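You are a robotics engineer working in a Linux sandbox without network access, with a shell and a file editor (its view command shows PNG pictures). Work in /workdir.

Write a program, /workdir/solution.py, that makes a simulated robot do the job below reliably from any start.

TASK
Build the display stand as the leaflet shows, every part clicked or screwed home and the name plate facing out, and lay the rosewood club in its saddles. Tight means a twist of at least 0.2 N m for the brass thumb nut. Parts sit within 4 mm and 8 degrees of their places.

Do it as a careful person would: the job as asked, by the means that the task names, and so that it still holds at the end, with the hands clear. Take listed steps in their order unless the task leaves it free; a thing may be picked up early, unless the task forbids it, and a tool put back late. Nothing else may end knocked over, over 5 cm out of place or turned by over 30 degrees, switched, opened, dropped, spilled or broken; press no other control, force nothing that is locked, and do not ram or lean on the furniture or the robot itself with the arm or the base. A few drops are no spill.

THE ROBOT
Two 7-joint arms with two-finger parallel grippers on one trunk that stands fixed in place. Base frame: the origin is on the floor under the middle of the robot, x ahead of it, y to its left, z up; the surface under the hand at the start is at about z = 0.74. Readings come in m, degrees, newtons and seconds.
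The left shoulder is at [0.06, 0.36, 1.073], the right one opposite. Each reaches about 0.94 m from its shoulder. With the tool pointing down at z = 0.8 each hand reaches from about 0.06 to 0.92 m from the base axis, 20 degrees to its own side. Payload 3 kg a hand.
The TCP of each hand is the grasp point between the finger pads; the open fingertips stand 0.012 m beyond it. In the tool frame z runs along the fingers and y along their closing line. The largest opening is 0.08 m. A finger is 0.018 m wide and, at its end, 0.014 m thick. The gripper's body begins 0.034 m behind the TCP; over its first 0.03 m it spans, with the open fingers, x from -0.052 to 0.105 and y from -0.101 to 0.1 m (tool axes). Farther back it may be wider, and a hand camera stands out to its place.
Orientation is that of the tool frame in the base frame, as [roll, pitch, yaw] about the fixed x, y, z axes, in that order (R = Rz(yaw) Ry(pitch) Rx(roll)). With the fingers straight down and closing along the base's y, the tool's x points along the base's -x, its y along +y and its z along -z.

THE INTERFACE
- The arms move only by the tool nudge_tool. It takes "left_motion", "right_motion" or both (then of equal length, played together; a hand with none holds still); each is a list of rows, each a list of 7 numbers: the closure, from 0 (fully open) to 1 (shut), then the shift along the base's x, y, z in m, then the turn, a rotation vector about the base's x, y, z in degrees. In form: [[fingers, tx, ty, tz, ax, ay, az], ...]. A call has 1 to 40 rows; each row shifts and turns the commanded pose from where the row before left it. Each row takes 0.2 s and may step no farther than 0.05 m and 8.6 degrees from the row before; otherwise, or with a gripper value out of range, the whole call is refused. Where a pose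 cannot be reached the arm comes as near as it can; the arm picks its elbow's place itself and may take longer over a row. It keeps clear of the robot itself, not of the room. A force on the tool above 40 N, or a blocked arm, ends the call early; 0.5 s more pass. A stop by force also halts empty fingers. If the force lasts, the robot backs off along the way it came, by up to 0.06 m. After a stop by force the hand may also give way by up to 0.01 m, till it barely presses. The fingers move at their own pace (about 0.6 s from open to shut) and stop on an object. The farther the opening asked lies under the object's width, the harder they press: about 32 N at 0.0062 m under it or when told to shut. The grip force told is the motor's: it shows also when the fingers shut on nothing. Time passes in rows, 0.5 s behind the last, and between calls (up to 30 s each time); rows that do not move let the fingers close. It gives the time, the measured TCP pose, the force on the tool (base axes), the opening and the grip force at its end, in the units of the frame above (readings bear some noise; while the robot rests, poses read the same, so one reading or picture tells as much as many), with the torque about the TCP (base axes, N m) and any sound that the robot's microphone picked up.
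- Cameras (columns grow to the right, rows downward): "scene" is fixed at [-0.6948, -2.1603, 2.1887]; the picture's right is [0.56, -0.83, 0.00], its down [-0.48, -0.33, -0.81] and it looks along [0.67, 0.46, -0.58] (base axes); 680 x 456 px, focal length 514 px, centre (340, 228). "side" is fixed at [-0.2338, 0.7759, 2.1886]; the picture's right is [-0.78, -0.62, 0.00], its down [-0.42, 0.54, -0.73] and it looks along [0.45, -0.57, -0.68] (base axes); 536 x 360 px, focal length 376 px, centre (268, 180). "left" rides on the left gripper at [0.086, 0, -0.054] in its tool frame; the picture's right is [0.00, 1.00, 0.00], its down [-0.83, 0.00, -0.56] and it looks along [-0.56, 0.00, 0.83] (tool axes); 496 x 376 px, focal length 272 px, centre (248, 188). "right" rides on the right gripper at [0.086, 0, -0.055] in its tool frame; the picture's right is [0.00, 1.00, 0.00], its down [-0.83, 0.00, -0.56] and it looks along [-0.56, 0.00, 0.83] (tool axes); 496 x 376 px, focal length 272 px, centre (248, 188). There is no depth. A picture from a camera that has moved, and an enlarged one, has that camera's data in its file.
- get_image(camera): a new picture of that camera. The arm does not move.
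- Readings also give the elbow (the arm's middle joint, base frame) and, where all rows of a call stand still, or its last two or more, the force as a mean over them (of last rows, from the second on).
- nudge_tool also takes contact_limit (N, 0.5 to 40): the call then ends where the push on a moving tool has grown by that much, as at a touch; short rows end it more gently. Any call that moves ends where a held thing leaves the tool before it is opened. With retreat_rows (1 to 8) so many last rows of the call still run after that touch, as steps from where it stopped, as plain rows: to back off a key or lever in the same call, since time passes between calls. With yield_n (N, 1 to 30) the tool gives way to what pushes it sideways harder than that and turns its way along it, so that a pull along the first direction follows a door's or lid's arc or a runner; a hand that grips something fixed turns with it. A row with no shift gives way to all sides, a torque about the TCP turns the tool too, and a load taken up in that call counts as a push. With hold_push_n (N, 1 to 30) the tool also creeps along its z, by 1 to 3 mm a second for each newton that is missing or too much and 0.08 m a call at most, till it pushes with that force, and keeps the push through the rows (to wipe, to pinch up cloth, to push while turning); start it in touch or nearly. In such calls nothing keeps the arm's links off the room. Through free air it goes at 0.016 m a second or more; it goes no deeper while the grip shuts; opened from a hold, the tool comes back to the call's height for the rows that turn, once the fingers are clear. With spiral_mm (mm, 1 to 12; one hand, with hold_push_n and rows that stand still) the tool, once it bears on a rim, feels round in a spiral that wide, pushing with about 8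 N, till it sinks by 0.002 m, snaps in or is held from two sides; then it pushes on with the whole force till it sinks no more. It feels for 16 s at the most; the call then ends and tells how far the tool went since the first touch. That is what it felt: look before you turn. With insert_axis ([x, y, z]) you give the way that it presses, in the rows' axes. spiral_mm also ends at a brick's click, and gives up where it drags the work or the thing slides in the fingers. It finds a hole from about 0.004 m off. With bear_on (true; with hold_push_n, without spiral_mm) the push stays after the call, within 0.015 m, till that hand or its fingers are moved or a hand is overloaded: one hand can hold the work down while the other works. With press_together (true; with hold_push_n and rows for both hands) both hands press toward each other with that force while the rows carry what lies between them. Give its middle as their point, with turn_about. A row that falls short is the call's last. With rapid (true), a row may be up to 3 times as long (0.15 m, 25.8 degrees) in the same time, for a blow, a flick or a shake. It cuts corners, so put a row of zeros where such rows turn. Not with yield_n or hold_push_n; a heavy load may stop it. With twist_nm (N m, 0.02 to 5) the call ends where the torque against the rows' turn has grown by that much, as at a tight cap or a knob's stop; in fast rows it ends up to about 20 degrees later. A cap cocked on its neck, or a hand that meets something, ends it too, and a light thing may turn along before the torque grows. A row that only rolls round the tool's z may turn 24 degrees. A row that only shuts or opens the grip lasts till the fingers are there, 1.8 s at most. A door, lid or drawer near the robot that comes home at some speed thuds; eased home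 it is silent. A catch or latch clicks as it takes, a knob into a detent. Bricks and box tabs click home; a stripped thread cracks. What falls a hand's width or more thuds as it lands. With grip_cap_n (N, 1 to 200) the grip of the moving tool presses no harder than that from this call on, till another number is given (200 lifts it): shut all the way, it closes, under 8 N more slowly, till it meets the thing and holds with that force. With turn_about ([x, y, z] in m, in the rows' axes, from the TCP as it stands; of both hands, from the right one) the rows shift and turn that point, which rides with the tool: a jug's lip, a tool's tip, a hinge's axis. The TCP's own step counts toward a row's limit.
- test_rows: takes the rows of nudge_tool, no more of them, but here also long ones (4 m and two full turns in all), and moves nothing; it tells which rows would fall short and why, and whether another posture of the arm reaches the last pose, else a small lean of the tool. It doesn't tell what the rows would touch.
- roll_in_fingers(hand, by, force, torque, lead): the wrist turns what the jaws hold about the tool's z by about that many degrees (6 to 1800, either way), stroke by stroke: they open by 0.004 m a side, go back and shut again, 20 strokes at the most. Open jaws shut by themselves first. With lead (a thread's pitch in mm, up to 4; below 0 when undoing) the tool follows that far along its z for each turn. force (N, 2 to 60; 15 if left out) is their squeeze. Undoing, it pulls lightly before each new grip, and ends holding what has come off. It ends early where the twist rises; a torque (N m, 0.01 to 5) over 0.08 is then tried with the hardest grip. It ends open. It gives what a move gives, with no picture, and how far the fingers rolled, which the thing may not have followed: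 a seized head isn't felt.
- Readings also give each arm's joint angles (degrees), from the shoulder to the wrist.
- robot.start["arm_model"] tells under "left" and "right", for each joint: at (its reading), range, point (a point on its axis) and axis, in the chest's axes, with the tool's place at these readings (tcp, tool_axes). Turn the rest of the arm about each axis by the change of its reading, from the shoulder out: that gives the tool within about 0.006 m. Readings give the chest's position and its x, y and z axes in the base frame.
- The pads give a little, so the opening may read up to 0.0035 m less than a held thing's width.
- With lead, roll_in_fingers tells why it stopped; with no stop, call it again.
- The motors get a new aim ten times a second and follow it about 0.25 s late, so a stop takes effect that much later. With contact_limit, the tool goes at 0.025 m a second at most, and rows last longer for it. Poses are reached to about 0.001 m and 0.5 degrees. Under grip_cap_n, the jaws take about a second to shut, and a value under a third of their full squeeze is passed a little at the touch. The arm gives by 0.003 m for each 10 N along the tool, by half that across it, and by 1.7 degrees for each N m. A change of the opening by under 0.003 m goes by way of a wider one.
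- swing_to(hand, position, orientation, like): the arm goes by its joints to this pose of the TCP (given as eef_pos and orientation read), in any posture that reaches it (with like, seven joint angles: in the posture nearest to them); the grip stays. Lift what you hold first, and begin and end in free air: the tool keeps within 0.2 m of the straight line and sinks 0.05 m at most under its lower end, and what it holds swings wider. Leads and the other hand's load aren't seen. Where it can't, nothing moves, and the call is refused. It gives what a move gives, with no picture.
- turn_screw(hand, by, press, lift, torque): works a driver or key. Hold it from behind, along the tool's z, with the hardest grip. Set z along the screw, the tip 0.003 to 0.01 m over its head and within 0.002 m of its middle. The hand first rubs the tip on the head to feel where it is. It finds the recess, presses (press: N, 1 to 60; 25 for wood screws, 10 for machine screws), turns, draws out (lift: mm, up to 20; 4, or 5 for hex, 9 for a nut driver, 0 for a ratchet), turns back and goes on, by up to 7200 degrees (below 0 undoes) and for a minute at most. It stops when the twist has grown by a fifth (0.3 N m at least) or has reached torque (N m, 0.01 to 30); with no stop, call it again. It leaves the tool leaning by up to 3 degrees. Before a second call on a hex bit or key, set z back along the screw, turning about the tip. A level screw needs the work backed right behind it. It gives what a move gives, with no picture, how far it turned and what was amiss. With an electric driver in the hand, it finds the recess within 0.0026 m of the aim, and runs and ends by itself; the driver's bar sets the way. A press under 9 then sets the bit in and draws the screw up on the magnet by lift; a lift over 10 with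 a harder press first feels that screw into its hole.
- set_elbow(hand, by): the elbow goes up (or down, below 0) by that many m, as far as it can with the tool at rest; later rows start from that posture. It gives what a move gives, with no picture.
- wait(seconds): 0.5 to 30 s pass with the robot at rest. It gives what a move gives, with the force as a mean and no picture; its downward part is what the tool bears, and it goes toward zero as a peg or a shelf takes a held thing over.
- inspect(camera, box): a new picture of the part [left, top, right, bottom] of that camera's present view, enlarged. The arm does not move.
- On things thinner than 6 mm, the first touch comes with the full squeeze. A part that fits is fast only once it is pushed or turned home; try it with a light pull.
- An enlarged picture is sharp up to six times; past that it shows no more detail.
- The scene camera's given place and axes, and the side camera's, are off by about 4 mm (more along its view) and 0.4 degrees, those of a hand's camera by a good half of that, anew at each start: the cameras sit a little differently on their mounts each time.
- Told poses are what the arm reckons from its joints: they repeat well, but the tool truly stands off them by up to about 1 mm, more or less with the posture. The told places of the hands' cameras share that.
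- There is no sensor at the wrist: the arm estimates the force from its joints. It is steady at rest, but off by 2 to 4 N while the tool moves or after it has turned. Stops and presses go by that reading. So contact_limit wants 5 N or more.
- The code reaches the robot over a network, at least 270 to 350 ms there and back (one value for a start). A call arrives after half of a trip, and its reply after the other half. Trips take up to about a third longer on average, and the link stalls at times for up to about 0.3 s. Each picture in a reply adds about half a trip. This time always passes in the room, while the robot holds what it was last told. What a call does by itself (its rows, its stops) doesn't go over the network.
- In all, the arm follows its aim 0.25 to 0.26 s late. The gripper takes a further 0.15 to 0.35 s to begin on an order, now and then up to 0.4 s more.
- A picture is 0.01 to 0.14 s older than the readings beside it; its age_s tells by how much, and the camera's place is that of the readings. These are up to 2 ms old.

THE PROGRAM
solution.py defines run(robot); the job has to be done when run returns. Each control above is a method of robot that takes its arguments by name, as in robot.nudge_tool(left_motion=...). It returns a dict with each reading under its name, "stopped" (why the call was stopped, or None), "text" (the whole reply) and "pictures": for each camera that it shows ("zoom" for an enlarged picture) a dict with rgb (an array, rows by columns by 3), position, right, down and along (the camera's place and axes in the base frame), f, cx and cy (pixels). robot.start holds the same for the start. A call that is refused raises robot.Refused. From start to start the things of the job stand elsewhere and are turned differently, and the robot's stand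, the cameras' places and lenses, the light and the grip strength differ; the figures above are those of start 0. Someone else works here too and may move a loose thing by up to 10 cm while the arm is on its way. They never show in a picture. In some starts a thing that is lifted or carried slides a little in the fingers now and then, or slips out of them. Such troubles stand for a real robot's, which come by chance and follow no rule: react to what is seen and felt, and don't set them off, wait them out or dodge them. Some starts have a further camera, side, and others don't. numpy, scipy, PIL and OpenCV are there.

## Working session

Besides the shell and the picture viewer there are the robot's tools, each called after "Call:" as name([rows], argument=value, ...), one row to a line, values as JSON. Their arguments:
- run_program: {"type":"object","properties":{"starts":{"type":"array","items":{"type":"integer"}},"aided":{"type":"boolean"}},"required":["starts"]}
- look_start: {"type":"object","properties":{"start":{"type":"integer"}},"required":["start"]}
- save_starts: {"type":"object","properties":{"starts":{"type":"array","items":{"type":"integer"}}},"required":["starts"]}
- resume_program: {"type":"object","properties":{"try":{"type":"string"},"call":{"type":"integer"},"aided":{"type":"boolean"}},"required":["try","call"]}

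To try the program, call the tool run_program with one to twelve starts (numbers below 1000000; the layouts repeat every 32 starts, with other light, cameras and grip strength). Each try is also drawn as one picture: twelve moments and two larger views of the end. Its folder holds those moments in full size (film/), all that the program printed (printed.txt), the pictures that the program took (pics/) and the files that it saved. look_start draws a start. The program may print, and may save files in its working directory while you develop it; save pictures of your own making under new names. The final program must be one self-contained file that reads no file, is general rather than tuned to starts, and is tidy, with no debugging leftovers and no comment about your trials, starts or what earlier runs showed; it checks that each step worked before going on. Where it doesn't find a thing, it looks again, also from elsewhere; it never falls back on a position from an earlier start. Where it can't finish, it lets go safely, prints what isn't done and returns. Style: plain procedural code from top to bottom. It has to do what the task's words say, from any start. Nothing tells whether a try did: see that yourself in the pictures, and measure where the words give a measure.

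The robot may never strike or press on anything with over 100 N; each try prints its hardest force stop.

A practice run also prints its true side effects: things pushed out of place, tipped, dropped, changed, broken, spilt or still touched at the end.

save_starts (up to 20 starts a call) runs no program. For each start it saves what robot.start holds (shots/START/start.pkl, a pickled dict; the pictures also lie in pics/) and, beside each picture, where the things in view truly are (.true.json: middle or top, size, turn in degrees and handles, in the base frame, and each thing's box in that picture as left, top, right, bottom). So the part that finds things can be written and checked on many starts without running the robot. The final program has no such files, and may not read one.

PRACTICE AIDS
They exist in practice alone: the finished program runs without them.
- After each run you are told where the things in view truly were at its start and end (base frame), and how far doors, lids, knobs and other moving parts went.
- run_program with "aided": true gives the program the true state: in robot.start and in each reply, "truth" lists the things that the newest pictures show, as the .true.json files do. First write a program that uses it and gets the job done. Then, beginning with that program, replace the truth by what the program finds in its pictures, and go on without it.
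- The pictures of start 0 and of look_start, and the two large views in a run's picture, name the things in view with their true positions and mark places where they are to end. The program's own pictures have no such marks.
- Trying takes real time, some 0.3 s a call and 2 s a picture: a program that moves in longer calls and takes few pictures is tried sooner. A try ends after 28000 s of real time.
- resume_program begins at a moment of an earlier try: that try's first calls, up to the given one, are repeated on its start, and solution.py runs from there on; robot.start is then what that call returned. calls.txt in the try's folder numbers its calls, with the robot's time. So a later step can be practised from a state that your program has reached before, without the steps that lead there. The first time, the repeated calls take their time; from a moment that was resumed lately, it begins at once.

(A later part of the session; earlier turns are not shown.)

```bash
cd /workdir && ls && wc -l src/*.py && cat o1.txt | tail -80
```

```text
ba.py
build.py
cal31_left.npy
cal31_right.npy
chk.py
clubfit.py
dev.py
dims.py
e1.py
e2.py
e3.py
ed.py
fing.py
fing2.py
fingfit.pkl
fingpts.pkl
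geo.py
lib0.py
lint.py
m.png
m2.png
m3.png
map0.png
map1.png
maps.py
mc_1_137.pkl
mc_1_2.pkl
mc_1_21.pkl
mc_1_22.pkl
mc_1_31.pkl
mc_1_38.pkl
mc_1_53.pkl
mc_1_58.pkl
mc_1_62.pkl
mc_1_66.pkl
mc_1_75.pkl
mc_1_86.pkl
mkres.py
mon.txt
mont.py
o1.txt
o2.txt
pics
rows.pkl
rows32.pkl
rows33.pkl
rows38.pkl
rows43.pkl
runs
shots
sol.py
solution.py
src
src_v1
src_v2
src_v3
src_v4
src_v5
start0
t.py
t10.py
t11.py
t12.py
t13.py
t14.py
t15.py
t16.py
t17.py
t18.py
t19.py
t2.py
t3.py
t4.py
t5.py
t6.py
t7.py
t8.py
t9.py
t_mech.py
t_survey.py
tab.py
vis.py
x_drop.py
x_hand.py
x_nut.py
x_nut2.py
x_pull.py
x_resume.py
x_watch.py
    67 src/a_frames.py
   316 src/b_shapes.py
   120 src/c_arms.py
   236 src/d_vision.py
   122 src/dev_tools.py
   289 src/e_finding.py
   364 src/f_planning.py
   186 src/g_looking.py
   400 src/h_steps.py
  2100 total
61 102 53 panel (0, 0) floor 24 [ 0.757 -0.15 ] seatR:0.1 0
62 98 753 large saddle (0, 180) floor 25 [0.586 0.363] tableL:0.8 tableL:0.0 tableL:0.0 tableL:0.0 tableL:0.0 tableL:0.0 **LOOP** 13
63 92 440 plate (0, -90) floor 0 [0.636 0.116] other handL:1.3 tableR:1.3 seatL:0.6 24
64 77 831 plate (0, 180) floor 0 [0.607 0.227] other handR:0.0 seatL:0.0 3
65 77 793 token (0, 0) floor 4 [0.799 0.55 ] seatL:0.1 1
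66 104 644 large saddle (90, 90) floor 23 [ 0.577 -0.137] dragL:0.0 tableL:0.0 tableL:0.0 tableL:0.0 tableL:0.0 tableL:0.0 **LOOP** 29
67 77 173 nut (0, 90) floor 0 [ 0.716 -0.047] dragR:2.5 tableR:0.8 seatR:8.0 24
68 104 256 nut (0, 0) floor 24 [ 0.598 -0.1  ] seatR:0.0 1
69 77 901 slim pillar (90, 90) floor 18 [0.776 0.456] tableL:0.7 seatL:0.0 1
70 77 94 washer (0, 180) floor 23 [ 0.781 -0.049] other handR:0.2 seatL:0.5 2
71 104 644 large saddle (0, 90) floor 4 [0.579 0.364] tableL:1.2 seatL:0.0 1
72 102 735 slim pillar (0, 90) floor 23 [0.69  0.122] tableL:0.7 seatL:0.0 2
73 77 439 nut (0, 90) floor 4 [ 0.699 -0.198] tableR:1.0 tableR:0.5 seatL:0.0 2
74 98 668 stout pillar (0, 180) floor 26 [ 0.595 -0.072] other handL:0.0 seatR:0.0 2
75 104 644 large saddle (0, 180) floor 4 [0.645 0.35 ] tableL:0.2 tableL:0.0 tableL:0.0 tableL:0.0 tableL:0.0 tableL:0.0 **LOOP** 21
76 77 901 slim pillar (90, 90) floor 24 [0.804 0.341] tableL:0.8 seatL:0.0 1
77 104 256 nut (0, 0) floor 24 [ 0.572 -0.041] seatR:0.0 1
78 98 626 concho (0, 150) floor 0 [0.506 0.144] other handL:0.3 seatR:0.1 12
79 98 499 token (0, 180) floor 0 [0.418 0.009] other handR:0.0 seatL:0.0 18
80 77 94 washer (0, 0) floor 23 [ 0.828 -0.001] tableL:2.8 seatL:0.5 28
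81 102 137 nut (0, 0) floor 23 [ 0.779 -0.206] seatR:0.0 1
82 98 647 slim pillar (90, 90) floor 0 [0.745 0.384] other handL:0.0 tableR:0.5 seatL:0.0 4
83 104 593 stout pillar (0, 90) floor 24 [0.464 0.21 ] seatR:0.5 1
84 104 256 nut (0, 0) floor 0 [ 0.711 -0.435] seatR:0.0 1
85 92 490 concho (0, 44) floor 4 [ 0.619 -0.303] seatR:1.4 30
86 102 815 large saddle (90, 90) floor 25 [0.677 0.116] dragL:0.2 tableL:0.1 tableL:0.0 tableL:0.0 tableL:0.0 tableL:0.0 **LOOP** 10
87 103 115 washer (0, 0) floor 32 [0.814 0.041] seatL:0.5 0
88 103 530 stout pillar (90, 90) floor 0 [0.721 0.496] tableL:1.9 seatR:0.0 10
89 102 815 large saddle (0, 0) floor 25 [0.696 0.202] tableL:0.3 tableL:0.6 seatR:0.0 3
90 102 482 plate (0, 90) floor 23 [0.662 0.08 ] other handR:0.3 seatL:0.0 2
91 102 793 small saddle (0, 180) floor 0 [0.531 0.524] other handL:0.0 tableR:0.6 seatL:0.0 3
92 98 668 stout pillar (0, 180) floor 25 [0.648 0.197] other handL:0.0 seatR:0.0 2
93 77 94 washer (0, 180) floor 0 [ 0.716 -0.364] other handR:0.2 seatL:0.5 2
94 103 568 small saddle (90, 90) floor 17 [0.724 0.297] tableL:0.9 seatL:0.0 1
95 92 490 concho (0, 150) floor 0 [0.623 0.102] other handL:1.4 seatR:0.1 5
96 98 76 washer (0, 180) floor 0 [ 0.704 -0.008] other handL:0.2 seatR:0.0 4
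97 103 463 concho (0, 44) floor 0 [ 0.685 -0.268] dragR:1.1 seatR:0.5 12
98 102 53 panel (0, 0) floor 24 [ 0.71  -0.215] seatR:0.0 0
99 103 410 token (0, 90) floor 0 [0.644 0.187] tableL:1.2 seatL:0.5 2
100 102 793 small saddle (0, 180) floor 16 [0.546 0.404] other handL:0.0 tableR:0.6 seatL:0.0 2
101 104 593 stout pillar (90, 90) floor 23 [ 0.672 -0.091] tableL:0.7 seatL:0.0 3
102 98 76 washer (0, 0) floor 0 [0.707 0.106] seatL:0.0 1
103 92 468 concho (0, 150) floor 0 [ 0.635 -0.203] other handR:1.5 seatL:0.1 5
104 77 94 washer (0, 0) floor 0 [ 0.775 -0.352] tableR:0.9 seatL:0.5 1
105 103 568 small saddle (0, 180) floor 18 [0.74  0.302] other handL:0.0 tableR:0.5 seatL:0.0 3
106 104 499 plate (0, 180) floor 16 [0.451 0.381] other handL:0.0 tableR:0.5 seatR:0.1 2
107 77 960 small saddle (0, 180) floor 4 [0.689 0.551] other handL:0.0 tableR:0.5 seatL:0.0 2
108 92 418 token (0, 180) floor 18 [0.742 0.299] other handL:0.0 seatR:0.1 4
112 102 443 token (0, 0) floor 0 [0.918 0.279] tableL:1.9 seatR:0.0 164
113 77 134 washer (0, 180) floor 4 [ 0.829 -0.215] other handR:0.2 seatL:0.1 1
114 77 793 token (0, 0) floor 31 [0.837 0.185] seatL:0.1 0
115 98 605 concho (0, 150) floor 4 [ 0.506 -0.25 ] other handL:0.2 seatR:0.0 2
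116 92 418 token (0, 0) floor 17 [0.713 0.316] seatL:0.1 1
117 102 815 large saddle (0, 90) floor 25 [0.756 0.202] dragL:1.4 tableR:0.5 seatR:0.5 8
118 104 527 concho (0, 44) floor 24 [ 0.612 -0.132] seatR:0.1 1
119 77 858 concho (0, 150) floor 4 [ 0.616 -0.166] dragR:0.6 other handR:0.2 seatL:0.0 18
120 92 468 concho (0, 44) floor 24 [ 0.712 -0.103] tableR:0.9 seatR:0.0 9
121 77 879 concho (0, 150) floor 24 [0.753 0.246] other handL:0.1 tableR:0.5 seatL:0.0 3
122 103 568 small saddle (90, 90) floor 4 [0.694 0.384] tableL:0.8 seatL:0.0 2
123 104 571 slim pillar (0, 90) floor 4 [0.486 0.453] other handL:0.0 seatR:0.5 1
124 103 136 nut (0, 90) floor 24 [ 0.802 -0.175] seatR:8.2 17
125 104 53 panel (0, 0) floor 24 [ 0.604 -0.11 ] seatR:0.0 0
126 98 356 nut (0, 165) floor 4 [ 0.448 -0.17 ] other handR:0.2 seatL:0.0 3
127 102 53 panel (0, 0) floor 24 [ 0.716 -0.063] seatR:0.1 0
128 92 440 plate (0, -90) floor 23 [0.704 0.211] other handL:0.0 tableR:1.3 seatL:0.6 21
129 92 135 nut (0, 0) floor 4 [ 0.806 -0.401] seatR:0.0 1
132 77 858 concho (0, 150) floor 4 [ 0.615 -0.257] other handR:0.2 seatL:0.0 3
133 77 94 washer (0, 180) floor 0 [ 0.834 -0.11 ] dragR:3.0 other handR:0.9 seatL:0.5 11
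134 92 512 slim pillar (90, 90) floor 23 [0.802 0.178] other handL:0.0 tableR:0.6 seatL:0.0 4
135 98 356 nut (0, 0) floor 0 [ 0.479 -0.105] tableR:0.7 tableR:0.5 seatL:0.0 11
136 98 499 token (0, 90) floor 31 [0.582 0.15 ] tableR:0.6 seatR:0.0 2
137 92 135 nut (0, 90) floor 0 [ 0.797 -0.501] other handR:0.0 **NOSPOT** 2
138 98 647 slim pillar (90, 90) floor 0 [0.744 0.416] tableL:1.5 seatL:0.0 1
139 104 421 token (0, 0) floor 0 [0.494 0.155] seatR:0.0 1
140 92 135 nut (0, 0) floor 0 [ 0.837 -0.513] tableR:0.5 seatR:0.0 2
Traceback (most recent call last):
  File "/workdir/t19.py", line 14, in <module>
    part=things_of(kind)[0]; cell['things']=[t for t in cell['things'] if t is part or t['kind']!=kind]
         ~~~~~~~~~~~~~~~^^^
IndexError: list index out of range
```

```bash
cd /workdir && cat src/a_frames.py src/b_shapes.py
```

```text
"""Builds the display stand in the order of its leaflet and lays the club in its saddles.

Both hand cameras survey the table. Each part is then looked at closely, picked up (and passed to the other
hand by way of the table if one arm can't reach both of its places), sighted over its seat, pushed or screwed
home, and checked. Lengths are in m and angles in degrees, but the parts' shapes are given in mm.
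"""
import itertools

import cv2
import numpy as np
from scipy.interpolate import CubicSpline
from scipy.spatial.transform import Rotation

MM = 0.001
UP = np.array([0.0, 0.0, 1.0])
HANDS = ('left', 'right')
SIDE = {'left': 1, 'right': -1}

cell = {}  # the robot, its last readings and all that is known about the table


# ---------------------------------------------------------------- frames

def frame(position=(0, 0, 0), rotation=np.eye(3)):
    pose = np.eye(4)
    pose[:3, :3], pose[:3, 3] = rotation, position
    return pose


def turn(axes, degrees):
    return Rotation.from_euler(axes, degrees, degrees=True).as_matrix()


def inverse(pose):
    return np.linalg.inv(pose)


def carry_points(pose, points):
    return np.asarray(points) @ pose[:3, :3].T + pose[:3, 3]


def shifted(pose, offset):
    return frame(pose[:3, 3] + offset, pose[:3, :3])


def unit(vectors):
    return vectors / (np.linalg.norm(vectors, axis=-1, keepdims=True) + 1e-12)


def heading(vector):
    return np.degrees(np.arctan2(vector[1], vector[0]))


def wrap(degrees, period=360):
    return (degrees + period / 2) % period - period / 2


def lean(pose):
    return np.degrees(np.arccos(np.clip(pose[2, 2], -1, 1)))


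def apart(pose, other):
    return np.linalg.norm(pose[:3, 3] - other[:3, 3])


def turn_between(pose, other):
    return Rotation.from_matrix(other[:3, :3] @ pose[:3, :3].T).as_rotvec(degrees=True)
# ---------------------------------------------------------------- shapes
# An edge point is a row of: place, tangent, the normals of its two faces, radius of its rounding.
# A solid is a row of: centre, half sizes, radius of its upright corners, radius added all round.

def line(start, end, face_a, face_b, rounding=0.0, spacing=1.5):
    start, end = np.array(start, float), np.array(end, float)
    length = np.linalg.norm(end - start)
    count = int(np.clip(length / spacing, 3, 14 + length / 12))
    share = 0.5 + (np.arange(count) - (count - 1) / 2) / count * (1 - min(0.25, 1.5 / length))
    rest = np.r_[unit(end - start), face_a, face_b, rounding * MM]
    return np.c_[(start + share[:, None] * (end - start)) * MM, np.tile(rest, (count, 1))]


def rim(x, y, z, width, depth, up=1, side=1, rounding=0.0):
    """A level rectangle between a face that looks up or down and walls that look outward (side 1) or hide (0)."""
    corners = [(x + a * (width / 2 - rounding), y + b * (depth / 2 - rounding), z - up * rounding)
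               for a, b in ((-1, -1), (1, -1), (1, 1), (-1, 1))]
    walls = [(0, -side, 0), (side, 0, 0), (0, side, 0), (-side, 0, 0)]
    return np.vstack([line(corners[i], corners[(i + 1) % 4], (0, 0, up), walls[i], rounding) for i in range(4)])


def posts(x, y, low, high, width, depth, rounding=0.0):
    """The four upright edges of a block; with a rounding of half its width, the outline of a cylinder."""
    spots = [(a, b, x + a * (width / 2 - rounding), y + b * (depth / 2 - rounding)) for a in (-1, 1) for b in (-1, 1)]
    return np.vstack([line((u, v, low), (u, v, high), (a, 0, 0), (0, b, 0), rounding) for a, b, u, v in spots])


def ring(x, y, z, radius, up=1, side=1):
    angles = np.linspace(0, 2 * np.pi, int(16 + 2.4 * radius), endpoint=False)
    cos, sin, nil = np.cos(angles), np.sin(angles), np.zeros_like(angles)
    places = np.c_[x + radius * cos, y + radius * sin, z + nil] * MM
    return np.c_[places, -sin, cos, nil, nil, nil, up + nil, side * cos, side * sin, nil, nil]


def cylinder(low, high, radius):
    return [ring(0, 0, high, radius), ring(0, 0, low, radius, -1),
            posts(0, 0, low, high, 2 * radius, 2 * radius, radius)]


def tube(places, tangents, radii):
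    """The outline of a round body, from points on its spine."""
    level = unit(np.cross(tangents, UP))
    upper = np.cross(level, tangents)
    return np.vstack([np.c_[places * MM, tangents, a * level, b * upper, radii * MM] for a in (-1, 1) for b in (-1, 1)])


def ball(x, y, z, radius):
    angles = np.linspace(0, np.pi, 24, endpoint=False)
    return tube(np.tile([x, y, z], (24, 1)), np.c_[np.cos(angles), np.sin(angles), 0 * angles], np.full(24, radius))


def block(x, y, low, high, width, depth, corner=0.0):
    return np.array([x, y, (low + high) / 2, width / 2, depth / 2, (high - low) / 2, corner, 0]) * MM


def drum(x, y, low, high, radius):
    return block(x, y, low, high, 2 * radius, 2 * radius, radius)


def bead(x, y, z, radius):
    return np.array([x, y, z, 0, 0, 0, 0, radius]) * MM


def distance_to(solids, points):
    """The signed distance from each point to the nearest of the solids."""
    x, y, z = (np.abs(points[..., None, i] - solids[:, i]) - solids[:, 3 + i] for i in range(3))
    x, y = x + solids[:, 6], y + solids[:, 6]
    across = np.hypot(np.maximum(x, 0), np.maximum(y, 0)) + np.minimum(np.maximum(x, y), 0) - solids[:, 6]
    outside = np.hypot(np.maximum(across, 0), np.maximum(z, 0))
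    return (outside + np.minimum(np.maximum(across, z), 0) - solids[:, 7]).min(-1)


def spots(xs, ys, zs):
    return np.array(list(itertools.product(xs, ys, zs)), float) * MM


def round_spots(radius, z):
    return ring(0, 0, z, radius)[::3, :3]


def skin(low, high, spacing):
    """Points all over the faces of a box."""
    points = spots(*(np.linspace(a, b, int(np.ceil((b - a) / spacing)) + 1) for a, b in zip(low, high)))
    return points[((points == points.min(0)) | (points == points.max(0))).any(1)]


def shape(edges, solids, stuff, marks, period, **facts):
    """marks are points that show the colour of its stuff; period is the least turn that leaves it the same.

    Further facts: floors are the heights above the table at which it may stand; widths tell how thick it is for each
    yaw of the hand; handles are where it is held when upright, and waists and cheeks where it is held as it lies;
    steady is the lean from which it falls back on its foot; a lathe part is round; one that clicks does so when home.
    """
    solids = np.array(solids)
    extent = solids[:, 3:6] + solids[:, 7:]
    bounds = np.array([(solids[:, :3] - extent).min(0), (solids[:, :3] + extent).max(0)])
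    return dict(dict(floors=(0, 4), steady=0, lathe=False, clicks=False, cheeks=[]), edges=np.vstack(edges),
                solids=solids, bounds=bounds, stuff=stuff, marks=marks, period=period, **facts)


def plinth_shape():
    edges = [rim(0, 0, 0, 458, 128), rim(0, 0, -24, 470, 140, -1), rim(0, -44, 0, 111.2, 7.2, 1, 0),
             rim(-175, 12, 0, 12.8, 18.8, 1, 0), rim(175, 12, 0, 20.8, 28.8, 1, 0)]
    solids = [block(0, 0, -24, 0, 458, 128), block(0, 0, -24, -12, 470, 140)]
    for side in (-1, 1):
        edges += [ring(110 * side, -42, 0, 4.4, 1, 0), ring(85 * side, 12, 24.2, 2.95),
                  posts(85 * side, 12, 1, 16, 8, 8, 4)]
        solids += [drum(85 * side, 12, 0, 24, 3.7)]
    return shape(edges, solids, 'walnut', spots((-210, -140, 140, 210), (-50, 0, 50), (0,)), 360, floors=(24,))


def leaflet_shape():
    edges = [line((-210, -96, 3), (210, -96, 3), (0, -0.9, 0.45), UP)]
    edges += [line((x, -96, 3), (x, 38, 265), (0, -0.9, 0.45), UP) for x in (-210, 210)]
    edges += [line((x, -86, 1), (x, 0, 1), UP, UP) for x in (-210, 210)]
    solids = [block(0, 0.255 * (z + 12), z, z + 12, 418, 192 - 0.51 * (z + 12)) for z in range(0, 264, 12)]
    marks = np.vstack([spots(range(-200, 201, 25), (y,), (z,)) for y, z in ((-93, 9), (-86, 22))])
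    return shape(edges, solids, 'paper', marks, 360, floors=(0,))


def tray_shape(width, depth, edges, fittings):
    walls = [block(a * (width - 4) / 2, 0, 0, 12.5, 4, depth) for a in (-1, 1)]
    walls += [block(0, a * (depth - 4) / 2, 0, 12.5, width, 4) for a in (-1, 1)]
    return shape([rim(0, 0, 12, width, depth), rim(0, 0, 0, width, depth, -1)] + edges,
                 [block(0, 0, 0, 4, width, depth)] + walls + fittings,
                 'plastic', spots((-70, 0, 70), (-145, -80, -20, 40, 90, 148), (4,)), 360, floors=(0,))


def brass_tray_shape():
    sockets = (-3, -135), (52, -122)
    fittings = [drum(52, y, 0, 18, 3) for y in (124, 62, 0, -60)] + [drum(x, y, 0, 15, 9) for x, y in sockets]
    fittings += [block(-42, y, 0, 11, 64, 8) for y in (-41, 89)]
    return tray_shape(180, 330, [ring(x, y, 15, r) for x, y in sockets for r in (4.6, 9)], fittings)


def pillar_tray_shape():
    fittings = [(-45, 116, 32, 39), (42, 116, 40, 49), (0, -115, 130, 20)]
    return tray_shape(170, 320, [rim(x, y, 16, width, depth) for x, y, width, depth in fittings],
                      [block(x, y, 0, 16, width, depth) for x, y, width, depth in fittings])


def panel_shape():
    edges = [rim(0, 0, 8, 230, 52), rim(0, 0, 0, 230, 52, -1), ring(0, 0, 8, 18.5, 1, 0),
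             ring(-85, 0, 8, 4.4, 1, 0), ring(85, 0, 8, 4.4, 1, 0)]
    marks = spots((-105, -60, -35, 35, 60, 105), (-12, 12), (8,))
    return shape(edges, [block(0, 0, 0, 8, 230, 52)], 'red leather', marks, 180, floors=(0, 11), steady=20,
                 widths={0: 52}, handles=[(x, 0, 13.5) for x in (0, 35, -35)],
                 waists=[(x, 0, 4) for x in (0, 35, -35, 70, -70)])


def washer_shape():
    edges = cylinder(0, 8, 18) + [ring(0, 0, 9, 5, 1, 0), ring(0, 0, 0, 5, -1, 0)]
    return shape(edges, [drum(0, 0, 0, 8, 18), drum(0, 0, 0, 8.8, 6)], 'silver', round_spots(11, 8.7), 0, lathe=True,
                 steady=40, widths={0: 36}, handles=[(0, 0, 12.7)], waists=[(0, 0, 4)])


def nut_shape():
    edges = cylinder(0.25, 13.25, 13.5) + [ring(0, 0, 0, 4.05, -1, 0)]
    return shape(edges, [drum(0, 0, 0, 13, 13.3), drum(0, 0, 13, 16, 6)], 'brass', round_spots(8, 16), 0, lathe=True,
                 steady=40, widths={0: 27}, handles=[(0, 0, 14)], waists=[(0, 0, 6.5)])


def token_shape():
    digits = [(-7.9, 1.35, -0.8, 1.35), (-7.9, 1.35, -8.5, -4.7), (-7, -8.9, -2.5, -8.9), (0.3, -9, 8.4, -9),
              (8.4, -9, 8.4, -6.2), (1.8, 1.2, 6.5, 1.3), (8.2, -0.8, 8.1, -2.8), (7.6, -3.8, 4.8, -6.1),
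              (4.2, -2.6, 0.8, -6)]
    edges = cylinder(1, 21, 18) + [ring(0, 0, 22, 17), ring(0, 0, 0, 17, -1, 0)]
    edges += [line((a, b, 22), (c, d, 22), UP, UP, spacing=0.9) for a, b, c, d in digits]
    return shape(edges, [drum(0, 0, 1, 21, 18), drum(0, 0, 0, 22, 17)], 'pale wood', round_spots(15, 22), 360,
                 lathe=True, steady=30, widths=dict.fromkeys(range(0, 360, 20), 36), handles=[(0, 0, 21.5)],
                 waists=[(0, 0, 11)])


def plate_shape():
    field = [(-52, -3, 15), (52, -3, 15), (52, -3, 37), (-52, -3, 37)]
    edges = [rim(0, 0, 40, 110, 6), posts(0, 0, 1, 40, 110, 6), rim(0, 0, 0, 110, 6, -1)]
    edges += [line(field[i - 1], field[i], (0, -1, 0), (0, -1, 0), spacing=4) for i in range(4)]
    return shape(edges, [block(0, 0, 0, 40, 110, 6)], 'brass', spots(range(-50, 51, 10), (0,), (40,)), 360,
                 widths={0: 6, 180: 6}, handles=[(x, 0, z) for z in (34, 43) for x in (0, -35, 35)],
                 waists=[(x, 0, 20) for x in (0, -25, 25, -47, 47)])


def concho_shape():
    edges = cylinder(10, 18.75, 14) + [ring(0, 0, 24, 4.65), posts(0, 0, 1, 9, 8, 8, 4), ring(0, 0, 1, 4, -1),
                                       ring(0, 0, 0, 3, -1, 0)]
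    solids = [drum(0, 0, 0, 10, 3.6), drum(0, 0, 10, 18.75, 14), drum(0, 0, 18, 21, 9.5), bead(0, 0, 23, 4.2)]
    return shape(edges, solids, 'turquoise', round_spots(1.5, 27), 0, lathe=True, clicks=True, steady=40,
                 widths={0: 28}, handles=[(0, 0, 24)], waists=[(0, 0, 14.4)])


def pillar_shape(width, depth, tenon_width, tenon_depth):
    edges = [rim(0, 0, 74, tenon_width - 2.4, tenon_depth - 2.4), rim(0, 0, 73, tenon_width, tenon_depth),
             posts(0, 0, 67, 73, tenon_width, tenon_depth), rim(0, 0, 66.5, tenon_width, tenon_depth, 1, 0),
             rim(0, 0, 66.5, width, depth, 1, 1, 2), posts(0, 0, 14, 64, width, depth, 2),
             rim(0, 0, 11.5, width, depth, -1, 1, 2), posts(0, 0, 1, 11.5, tenon_width, tenon_depth),
             rim(0, 0, 0.5, tenon_width, tenon_depth, -1)]
    solids = [block(0, 0, 12, 66, width - 0.6, depth - 0.6, 2), block(0, 0, 0, 73, tenon_width, tenon_depth)]
    marks = np.vstack([spots((-width / 2, width / 2), (0,), (25, 50)), spots((0,), (-depth / 2, depth / 2), (25, 50))])
    return shape(edges, solids, 'walnut', marks, 180, clicks=True, widths={0: depth, 90: width},
                 handles=[(0, 0, 55), (0, 0, 64)], waists=[(0, 0, z) for z in (39, 57, 21)])


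def saddle_shape(width, depth, mortise_width, mortise_depth):
    edges = [rim(0, 0, 10, width, depth, 0), posts(0, 0, 0, 10, width, depth), rim(0, 0, 0, width, depth, -1),
             rim(0, 0, 14, width, depth, 1, 1, 1), rim(0, 0, 0, mortise_width, mortise_depth, -1, 0)]
    solids = [block(0, 0, 0, 13.5, width - 0.6, depth - 0.6)]
    for y in (3.5 - depth / 2, depth / 2 - 3.5):
        edges += [rim(0, y, 25, width, 7, 1, 1, 2), posts(0, y, 15, 23, width, 7, 2)]
        solids += [block(0, y, 13, 24.4, width - 0.6, 6.4)]
    marks = spots((-width / 4, width / 4), (-depth / 5, 0, depth / 5), (14,))
    widths = {0: depth, 90: width} if depth < 70 else {90: width}
    return shape(edges, solids, 'tan leather', marks, 180, clicks=True, steady=30, widths=widths,
                 handles=[(0, 0, 13), (0, 0, 17)], waists=[(0, 0, 7), (0, 0, 12)],
                 cheeks=[(0, y, 20) for y in (3.5 - depth / 2, depth / 2 - 3.5)])


def club_shape():
    knots = np.array([[-238, 9, 13, 11.7], [-200, 9.2, 13.2, 10.7], [-150, 9.6, 13.4, 10.9], [-75, 11, 13.9, 11.6],
                      [0, 14.1, 14.5, 12.5], [60, 17.6, 15.2, 13.8], [110, 21.6, 16, 15.5], [150, 23, 18.1, 18.8],
                      [185, 23.1, 21.2, 22], [210, 20.3, 25.7, 22.5]])
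    spline, stations = CubicSpline(knots[:, 0], knots), np.linspace(-238, 205, 45)
    spine = spline(stations)
    edges = [tube(spine[:, :3], unit(spline(stations, 1)[:, :3]), spine[:, 3]), ball(217.5, -12.6, 34.3, 33.1)]
    solids = [bead(*point) for point in spine] + [bead(217.5, -12.6, 34.3, 33.1)]
    marks = (spine[:, :3] + spine[:, 3:] * UP)[::3] * MM
    return shape(edges, solids, 'rosewood', marks, 360, floors=(0,), steady=20, widths={0: 33, 180: 33},
                 handles=[(85, 19.6, 16)], waists=[(85, 19.6, 16)])


SHAPES = {
    'plinth': plinth_shape(), 'leaflet': leaflet_shape(),
    'brass tray': brass_tray_shape(), 'pillar tray': pillar_tray_shape(),
    'panel': panel_shape(), 'washer': washer_shape(), 'nut': nut_shape(), 'token': token_shape(),
    'plate': plate_shape(), 'concho': concho_shape(), 'club': club_shape(),
    'slim pillar': pillar_shape(24, 30, 12, 18), 'stout pillar': pillar_shape(32, 40, 20, 28),
    'small saddle': saddle_shape(30, 58, 12.8, 18.8), 'large saddle': saddle_shape(56, 96, 20.8, 28.8),
}

# The range of each stuff's colour: red less green and green less blue, as shares of their sum, and brightness.
COLOURS = {
    'table top': ((0.0, 0.17), (0.06, 0.22), (80, 255)),
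    'walnut': ((0.05, 0.30), (0.0, 0.18), (25, 170)),
    'paper': ((-0.03, 0.07), (-0.04, 0.035), (110, 255)),
    'plastic': ((-0.04, 0.06), (-0.06, 0.05), (30, 170)),
    'rosewood': ((0.08, 0.40), (-0.02, 0.12), (30, 170)),
    'red leather': ((0.22, 0.55), (-0.03, 0.12), (40, 190)),
    'brass': ((0.01, 0.25), (0.08, 0.28), (60, 240)),
    'silver': ((-0.02, 0.13), (-0.05, 0.05), (80, 255)),
    'pale wood': ((0.01, 0.20), (0.03, 0.15), (70, 245)),
    'turquoise': ((-0.22, -0.03), (-0.04, 0.08), (80, 245)),
    'tan leather': ((0.06, 0.26), (0.08, 0.20), (70, 220)),
}

# The leaflet's steps: the part, where its foot ends up (mm from the middle of the plinth's top, x to the right
# and y to the back), and how far above that it first meets its stud, hole or tenon.
STEPS = [
    ('panel', (0, 12, 0), 24.5),
    ('washer', (85, 12, 8), 16.5), ('washer', (-85, 12, 8), 16.5),
    ('nut', (85, 12, 17), 8.7), ('nut', (-85, 12, 17), 8.7),
    ('token', (0, 12, 0), 8),
    ('plate', (0, -44, -12), 12),
    ('concho', (110, -42, -10), 10), ('concho', (-110, -42, -10), 10),
    ('slim pillar', (-175, 12, -11.5), 11.5), ('stout pillar', (175, 12, -11.5), 11.5),
    ('small saddle', (-175, 12, 55), 7.5), ('large saddle', (175, 12, 55), 7.5),
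    ('club', (-23.5, 8.5, 68), 11),
]


def make_thing(kind, pose):
    """Later marks: a held part has its hand, its width there and its pose in that hand; a fast one can't be lifted."""
    return dict(kind=kind, model=SHAPES[kind], pose=pose, fast=False)


def things_of(kind):
    return [thing for thing in cell['things'] if thing['kind'] == kind]


def others_than(*things):
    return [other for other in cell['things'] if not any(other is thing for thing in things)]


def corners(thing, margin=0.0):
    low, high = thing['model']['bounds']
    return carry_points(thing['pose'], list(itertools.product(*zip(low - margin, high + margin))))


def middle(thing):
    return corners(thing).mean(0)


def span(model):
    return np.ptp(model['bounds'], axis=0).max()


def body_points(model, spacing=6):
    points = spots(*(np.linspace(a, b, int((b - a) / spacing) + 2) for a, b in model['bounds'].T / MM))
    return points[distance_to(model['solids'], points) < 0.001]


def at_rest(model, rotation):
    """The pose in which the shape, so turned, has its middle over the origin and its lowest point at height 0."""
    solids, upward = model['solids'], rotation[2]
    reach = (np.abs(upward) * (solids[:, 3:6] - solids[:, 6:7] * (1, 1, 0))).sum(1)
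    reach += solids[:, 6] * np.hypot(*upward[:2]) + solids[:, 7]
    return frame((*-(rotation @ model['bounds'].mean(0))[:2], (reach - solids[:, :3] @ upward).max()), rotation)


def distance_from(things, points, limit=0.03):
    """The signed distance from each point to the nearest of the things, or the limit if that is less."""
    nearest = np.full(len(points), limit)
    for thing in things:
        local, (low, high) = carry_points(inverse(thing['pose']), points), thing['model']['bounds']
        near = np.all((local > low - limit) & (local < high + limit), axis=1)
        if near.any():
            nearest[near] = np.minimum(nearest[near], distance_to(thing['model']['solids'], local[near]))
    return nearest
```

```bash
cd /workdir && cat src/c_arms.py src/d_vision.py
```

```text
# ---------------------------------------------------------------- the arms

FINGERS_DOWN = np.diag([-1.0, 1.0, -1.0])
WIDEST = 0.08
WRIST_MIDDLE = -45


def tool_pose(position, yaw, pitch=0.0, roll=0.0):
    """Fingers down; at yaw 0 the camera is on the robot's side, and a pitch tips the fingers away from it."""
    tilt = Rotation.from_rotvec([roll, -pitch, 0], degrees=True).as_matrix()
    return frame(position, turn('z', yaw) @ tilt @ FINGERS_DOWN)


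def yaw_at(hand, pose, wrist):
    return heading(pose[:3, 3] - cell['shoulder'][hand]) + wrist * SIDE[hand]


def tool_angles(hand, pose, wrist=WRIST_MIDDLE):
    """Yaw, pitch and roll, with the yaw counted within the turn that keeps the last joint nearest to wrist."""
    rotation = pose[:3, :3] @ FINGERS_DOWN
    yaw = heading((rotation[0, 0] + rotation[1, 1], rotation[1, 0] - rotation[0, 1]))
    roll, pitch, _ = Rotation.from_matrix(turn('z', -yaw) @ rotation).as_rotvec(degrees=True)
    expected = yaw_at(hand, pose, wrist)
    return np.array([expected + wrap(yaw - expected), -pitch, roll])


def reading(hand, name):
    return np.array(cell['reading'][f'{hand}_{name}'])


def tool(hand):
    return frame(reading(hand, 'eef_pos'), turn('xyz', reading(hand, 'orientation')))


def finger_gap(hand):
    return float(reading(hand, 'finger_gap'))


def closure(hand):
    return float(1 - cell['opening'][hand] / WIDEST)


def command(name, **arguments):
    cell['reading'] = reply = getattr(cell['robot'], name)(**arguments)
    trace(name, arguments, reply)  # DEV
    cell['clicks'] += any(line.startswith('heard') and 'snap' in line for line in reply['text'].splitlines())
    for thing in cell['things']:
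        if 'held' in thing:
            thing['pose'] = tool(thing['hand']) @ thing['held']
    return reply


def rows_through(hand, goals, pace, turn_pace=8):
    rows, last = [], tool(hand)
    start = np.r_[last[:3, 3], tool_angles(hand, last, reading(hand, 'joint angles')[6])]
    for goal in goals:
        change = np.r_[goal[:3, 3], tool_angles(hand, goal)] - start
        count = int(max(np.linalg.norm(change[:3]) / pace, np.abs(change[3:]).sum() / turn_pace)) + 1
        for step in range(1, count + 1):
            between = start + change * step / count
            pose = tool_pose(between[:3], *between[3:])
            rows.append([closure(hand), *(pose[:3, 3] - last[:3, 3]), *turn_between(last, pose)])
            last = pose
        start = start + change
    return np.array(rows).tolist()


def still_rows(hand, count):
    return [[closure(hand), 0, 0, 0, 0, 0, 0]] * count


def nudge(hand, rows, **options):
    return command('nudge_tool', **{f'{hand}_motion': rows}, **options)


def move(hand, *goals, pace=0.04, settle=2, **options):
    """Takes the tool through the goals in straight lines; tells whether it came to the last of them."""
    rows = rows_through(hand, goals, pace) + still_rows(hand, settle)
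    for first in range(0, len(rows), 40):
        if nudge(hand, rows[first:first + 40], **options)['stopped']:
            return False
    return apart(tool(hand), goals[-1]) < 0.004 and np.linalg.norm(turn_between(tool(hand), goals[-1])) < 3


def can_follow(hand, goals):
    for pace in (0.05, 0.08, 0.12, 0.2, 0.4):
        rows = rows_through(hand, goals, pace, 250 * pace)
        if len(rows) <= 40:
            text = cell['robot'].test_rows(**{f'{hand}_motion': rows})['text']  # DEV
            if 'every row is in reach' not in text: print('    test', hand, len(rows), text[:260])  # DEV
            return 'every row is in reach' in text  # DEV
            return 'every row is in reach' in cell['robot'].test_rows(**{f'{hand}_motion': rows})['text']
    return False


def ask_gap(hand, gap):
    """Sets the opening that the next rows will ask for."""
    cell['opening'][hand] = min(gap, WIDEST)


def set_gap(hand, gap):
    ask_gap(hand, gap)
    nudge(hand, still_rows(hand, 1))
    return finger_gap(hand)


def reach_margin(hand, pose):
    """How far, in m, the wrist is from the nearer bound of the shell that it can move in."""
    along, shoulder = pose[:3, 2], cell['shoulder'][hand]
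    flange = pose[:3, 3] - 0.207 * along
    inward = shoulder - flange
    stretch = np.linalg.norm(flange + 0.088 * unit(inward - along * (inward @ along)) - shoulder)
    return min(0.712 - stretch, stretch - 0.228)


def arm_ease(hand, pose):
    """1 where the arm takes the pose with ease, 0 at its limits."""
    wrist = abs(tool_angles(hand, pose)[0] - yaw_at(hand, pose, WRIST_MIDDLE))
    camera = np.linalg.norm((carry_points(pose, (0.105, 0, -0.09)) - cell['shoulder'][hand])[:2])
    return min(reach_margin(hand, pose) / 0.025, (160 - wrist) / 25, (camera - 0.19) / 0.04, 1 - wrist / 3000)
# ---------------------------------------------------------------- pictures, and fitting shapes to them

FOOTPRINT = np.array([(x, y, z) for x in (-1, 1) for y in (-1, 1) for z in (-1, 1)])


def finger_edges(gap):
    """The sharp edges of both fingertips that a hand's own camera sees, in the tool frame."""
    ends = [((8.88, 9.51, 8.42), (9.09, 9.41, -5.66)), ((9.6, 8.07, -5.7), (-8.36, 8.06, -5.76)),
            ((10.58, 1.4, 8.36), (8.32, 8.95, 10.55)), ((-8.37, 0.15, -5.35), (-8.54, 6.98, -5.46)),
            ((8.68, 14.44, 8.33), (8.9, 14.43, -5.18))]
    edges = np.vstack([line(start, end, (1, 0, 0), (0, 0, -1), spacing=0.7) for start, end in ends])
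    edges[:, 1] += gap / 2
    return np.vstack([edges, edges * np.r_[1, -1, 1, 1, -1, np.ones(8)]])


def finger_mask(view, gap):
    """True where the hand's own fingers don't hide the room."""
    mask = np.ones(view['image'].shape[:2], np.uint8)
    for side in (-1, 1):
        tip = FOOTPRINT * (10.5, 8, 9.5) + (0.5, 7.3, 2.5)
        shank = np.vstack([FOOTPRINT * (10, 4, 1) + (0, 11, -6), FOOTPRINT * (13, 13, 1) + (0, 24, -46)])
        for box in (tip, shank):
            pixels = project(view, carry_points(view['tool'], (box * MM + (0, gap / 2, 0)) * (1, side, 1)))
            cv2.fillConvexPoly(mask, cv2.convexHull(pixels.astype(np.int32)), 0)
    return mask > 0


def make_view(hand, picture, tool_now, gap):
    image = cv2.GaussianBlur(picture['rgb'].astype(np.float32), (0, 0), 0.8)
    view = dict(image=image, tool=tool_now, pose=tool_now @ cell['mount'][hand], f=picture['f'],
                centre=np.array([picture['cx'], picture['cy']]), gap=gap)
    view['clear'] = finger_mask(view, gap)
    return view


def take_view(hand, around=None):
    """A picture from a hand's camera, enlarged so that it just holds the given points if there are any."""
    if around is None:
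        picture = cell['robot'].get_image(camera=hand)['pictures'][hand]
    else:
        f, size = cell['lens'][hand]
        pixels = project(dict(pose=tool(hand) @ cell['mount'][hand], f=f, centre=size / 2), around)
        low, high = np.clip(pixels.min(0), 0, size), np.clip(pixels.max(0), 0, size)
        half = size / 2 * max(((high - low) / size).max(), 0.2)
        middle = np.clip((low + high) / 2, half, size - half)
        box = np.r_[middle - half, middle + half].round().astype(int).tolist()
        picture = cell['robot'].inspect(camera=hand, box=box)['pictures']['zoom']
    view = make_view(hand, picture, tool(hand), finger_gap(hand))
    keep(view, picture, hand)  # DEV
    return view


def project(view, points):
    seen = (np.asarray(points) - view['pose'][:3, 3]) @ view['pose'][:3, :3]
    return view['centre'] + view['f'] * seen[..., :2] / np.maximum(seen[..., 2:], 1e-3)


def sample(image, pixels):
    """The image's values at an array of rows of pixel places."""
    spots = np.clip(pixels - 0.5, -1e4, 1e4).astype(np.float32)
    return cv2.remap(image, spots[..., 0], spots[..., 1], cv2.INTER_LINEAR, borderMode=cv2.BORDER_REPLICATE)


def in_view(view, pixels, margin=3):
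    height, width = view['clear'].shape
    inside = np.all((pixels > margin) & (pixels < np.array([width, height]) - margin), axis=-1)
    columns, rows = np.clip(pixels, 0, (width - 1, height - 1)).astype(int).transpose(-1, *range(pixels.ndim - 1))
    return inside & view['clear'][rows, columns]


def hidden_by(model, points, eye):
    """Which points have the shape between them and the eye, all given in the shape's own frame."""
    rays = unit(eye - points) + 1e-9
    crossings = (model['bounds'][:, None] - points) / rays
    enter = np.maximum(crossings.min(0).max(1), 0.0015)
    leave = np.minimum(crossings.max(0).min(1), np.linalg.norm(eye - points, axis=1))
    hidden = enter < leave
    if hidden.any():
        probes = points[hidden] + rays[hidden] * np.geomspace(enter[hidden], leave[hidden], 18)[..., None]
        hidden[hidden] = distance_to(model['solids'], probes).min(0) < -0.0003
    return hidden


def outline(model, pose, eye):
    """The places and tangents, in the shape's own frame, of its edges that show from eye."""
    eye, edges = carry_points(inverse(pose), eye), model['edges']
    rays, rounding = unit(eye - edges[:, :3]), edges[:, 12:]
    face_a, face_b = (edges[:, 6:9] * rays).sum(1), (edges[:, 9:12] * rays).sum(1)
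    outward = unit(np.cross(edges[:, 3:6], rays))
    outward *= np.sign((outward * (edges[:, 6:9] + edges[:, 9:12])).sum(1, keepdims=True))
    distance = np.linalg.norm(eye - edges[:, :3], axis=1, keepdims=True)
    places = edges[:, :3] + outward * rounding / np.sqrt(np.maximum(1 - (rounding / distance) ** 2, 0.1))
    shown = np.where(rounding[:, 0] > 0, face_a * face_b < 0, np.maximum(face_a, face_b) > 0.1)
    shown &= np.abs((edges[:, 3:6] * rays).sum(1)) < 0.95
    places, tangents = places[shown], edges[shown, 3:6]
    free = ~hidden_by(model, places, eye)
    return places[free], tangents[free]


def in_sight(view, points, others):
    """Which points are in the picture, and neither behind the fingers nor behind one of the other things."""
    free = in_view(view, project(view, points))
    for other in others:
        into = inverse(other['pose'])
        free[free] = ~hidden_by(other['model'], carry_points(into, points[free]), carry_points(into, view['pose'][:3, 3]))
    return free


def visible_edges(thing, view, others):
    places, tangents = outline(thing['model'], thing['pose'], view['pose'][:3, 3])
    free = in_sight(view, carry_points(thing['pose'], places), others)
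    return places[free], tangents[free]


def search_edges(view, points, tangents, reach):
    """Seeks the likeliest step in colour across each edge point, up to reach (m) to each side.

    Gives the gap to it in m at the point's depth, how that gap changes as the point moves, and the step's strength.
    """
    pixels = project(view, points)
    along = unit(project(view, points + 1e-4 * tangents) - pixels)
    across = np.c_[-along[:, 1], along[:, 0]]
    seen = (points - view['pose'][:3, 3]) @ view['pose'][:3, :3]
    scale = view['f'] / seen[:, 2]
    span = max(reach * np.median(scale), 1.5)
    steps = np.arange(-np.ceil(span) - 1, np.ceil(span) + 1.1, 0.5)
    lines = pixels[:, None] + steps[:, None] * across[:, None]
    profile = sum(sample(view['image'], lines + shift * along[:, None]) for shift in (-1.5, 0, 1.5)) / 3
    slope = np.linalg.norm(profile[:, 2:] - profile[:, :-2], axis=2) / np.sqrt(profile[:, 1:-1].mean(2) / 128 + 0.15)
    before, middle, after, steps = slope[:, :-2], slope[:, 1:-1], slope[:, 2:], steps[2:-2]
    merit = np.sqrt(middle) * ((middle >= before) & (middle >= after)) * np.exp(-(steps / span) ** 2)
    best = np.arange(len(points)), merit.argmax(1)
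    bend = np.minimum(before[best] - 2 * middle[best] + after[best], -1e-6)
    found = steps[best[1]] + 0.5 * np.clip(0.5 * (before[best] - after[best]) / bend, -1, 1)
    gradient = np.c_[across, -(across * seen[:, :2]).sum(1) / seen[:, 2]] @ view['pose'][:3, :3].T
    return found / scale, gradient, middle[best] * (merit[best] > 0), scale


def draw_onto(pose, shown, doubt, reaches):
    """Draws a pose onto the edges in the pictures; gives it with the share of the edges that were found.

    shown lists (view, places, tangents). doubt tells how far the pose may be off: along its own axes in mm,
    and about them in degrees. reaches are the search widths of the rounds, in mm.
    """
    shown = [entry for entry in shown if len(entry[1]) > 5]
    if not shown:
        return pose, 0.0
    doubt, moved = np.r_[np.array(doubt[:3]) * MM, np.radians(doubt[3:])], np.zeros(6)
    for reach in reaches:
        gaps, slopes, strengths, blurs = [], [], [], []
        for view, places, tangents in shown:
            gap, gradient, strength, scale = search_edges(
                view, carry_points(pose, places), tangents @ pose[:3, :3].T, reach * MM)
            gradient = gradient @ pose[:3, :3]
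            gaps.append(gap)
            slopes.append(np.c_[gradient, np.cross(places, gradient)])
            strengths.append(strength)
            blurs.append(np.hypot(0.5 / scale, 0.15 * MM))
        gaps, slopes, strengths, blurs = map(np.concatenate, (gaps, slopes, strengths, blurs))
        trust, spread = np.clip((strengths - 2) / 8, 0, 1), np.maximum(blurs, 0.25 * reach * MM)
        step = np.zeros(6)
        for _ in range(5):
            weights = 0.2 * trust / (spread ** 2 + (gaps - slopes @ step) ** 2)
            step = np.linalg.solve(slopes.T * weights @ slopes + np.diag(doubt ** -2),
                                   slopes.T * weights @ gaps - moved * doubt ** -2)
        moved += step
        pose = pose @ frame(step[:3], Rotation.from_rotvec(step[3:]).as_matrix())
    return pose, float(np.mean(trust * np.exp(-0.5 * ((gaps - slopes @ step) / (1.3 * blurs)) ** 2)))


def fit(thing, views, others, doubt, reaches=(4, 2.5, 1.5, 1), nudges=()):
    """The pose near the thing's own that suits the views best, and the share of its edges that show there.

    nudges are further poses to begin from, given in the thing's own frame.
    """
    def shown_at(pose):
        return [(view, *visible_edges(dict(thing, pose=pose), view, others)) for view in views]

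    shown, fits = shown_at(thing['pose']), []
    for start in [thing['pose']] + [thing['pose'] @ nudge for nudge in nudges]:
        turned = np.linalg.norm(turn_between(thing['pose'], start)) > 10
        fits.append(draw_onto(start, shown_at(start) if turned else shown, doubt, reaches))
    return max(fits, key=lambda found: found[1])


def edge_count(thing, views, others):
    return sum(len(visible_edges(thing, view, others)[0]) for view in views)


def tint_error(colours, stuff):
    """How far each colour lies outside the range of a stuff; 1 is far."""
    (red, green, blue), (low, high) = np.moveaxis(colours, -1, 0), np.transpose(COLOURS[stuff])
    total = red + green + blue + 1
    seen = np.stack([(red - green) / total, (green - blue) / total, total / 3], -1)
    cell['seen'] = seen  # DEV
    return (np.maximum(np.maximum(low - seen, seen - high), 0) / (0.05, 0.05, 50)).sum(-1)


def colour_error(thing, views, others):
    points, colours = carry_points(thing['pose'], thing['model']['marks']), []
    for view in views:
        free = in_sight(view, points, [thing] + others)
        colours += list(sample(view['image'], project(view, points)[None])[0][free])
    return float(tint_error(np.median(colours, axis=0), thing['model']['stuff'])) if colours else 0.5


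def corrected_mount(mount, views):
    """The camera's true place on its hand, going by where the fingers show in close views."""
    into, shown = inverse(mount), []
    for view in views:
        edges = finger_edges(view['gap'])
        own = dict(view, pose=np.eye(4), clear=np.ones_like(view['clear']))
        places = carry_points(into, edges[:, :3])
        inside = in_view(own, project(own, places), margin=25)
        shown.append((own, places[inside], edges[inside, 3:6] @ into[:3, :3].T))
    starts = itertools.product((-2.5, 0, 2.5), (-2.5, 0, 2.5), (-4, 0, 4))
    fits = [draw_onto(frame(np.array(start) * MM), shown, (3, 3, 3, 0.25, 0.25, 0.25), (2, 1.2, 0.8, 0.5, 0.4))
            for start in starts]
    error, share = max(fits, key=lambda found: found[1])
    return mount @ inverse(error), share


def calibrate(hand):
    start = cell['robot'].start
    picture = start['pictures'][hand]
    told = frame(picture['position'], np.transpose([picture['right'], picture['down'], picture['along']]))
    cell['mount'][hand] = inverse(frame(start[f'{hand}_eef_pos'], turn('xyz', start[f'{hand}_orientation']))) @ told
    cell['lens'][hand] = picture['f'], np.array(picture['rgb'].shape[1::-1], float)
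    views = []
    for gap, sides in ((0.016, [(-1, 1)]), (WIDEST, [(-1,), (1,)])):
        gap = set_gap(hand, gap)
        tip = FOOTPRINT * 0.015 + (0, gap / 2 + 0.007, 0.003)
        for group in sides:
            views.append(take_view(hand, carry_points(tool(hand), np.vstack([tip * (1, side, 1) for side in group]))))
    cell['mount'][hand], share = corrected_mount(cell['mount'][hand], views)
    return share
```

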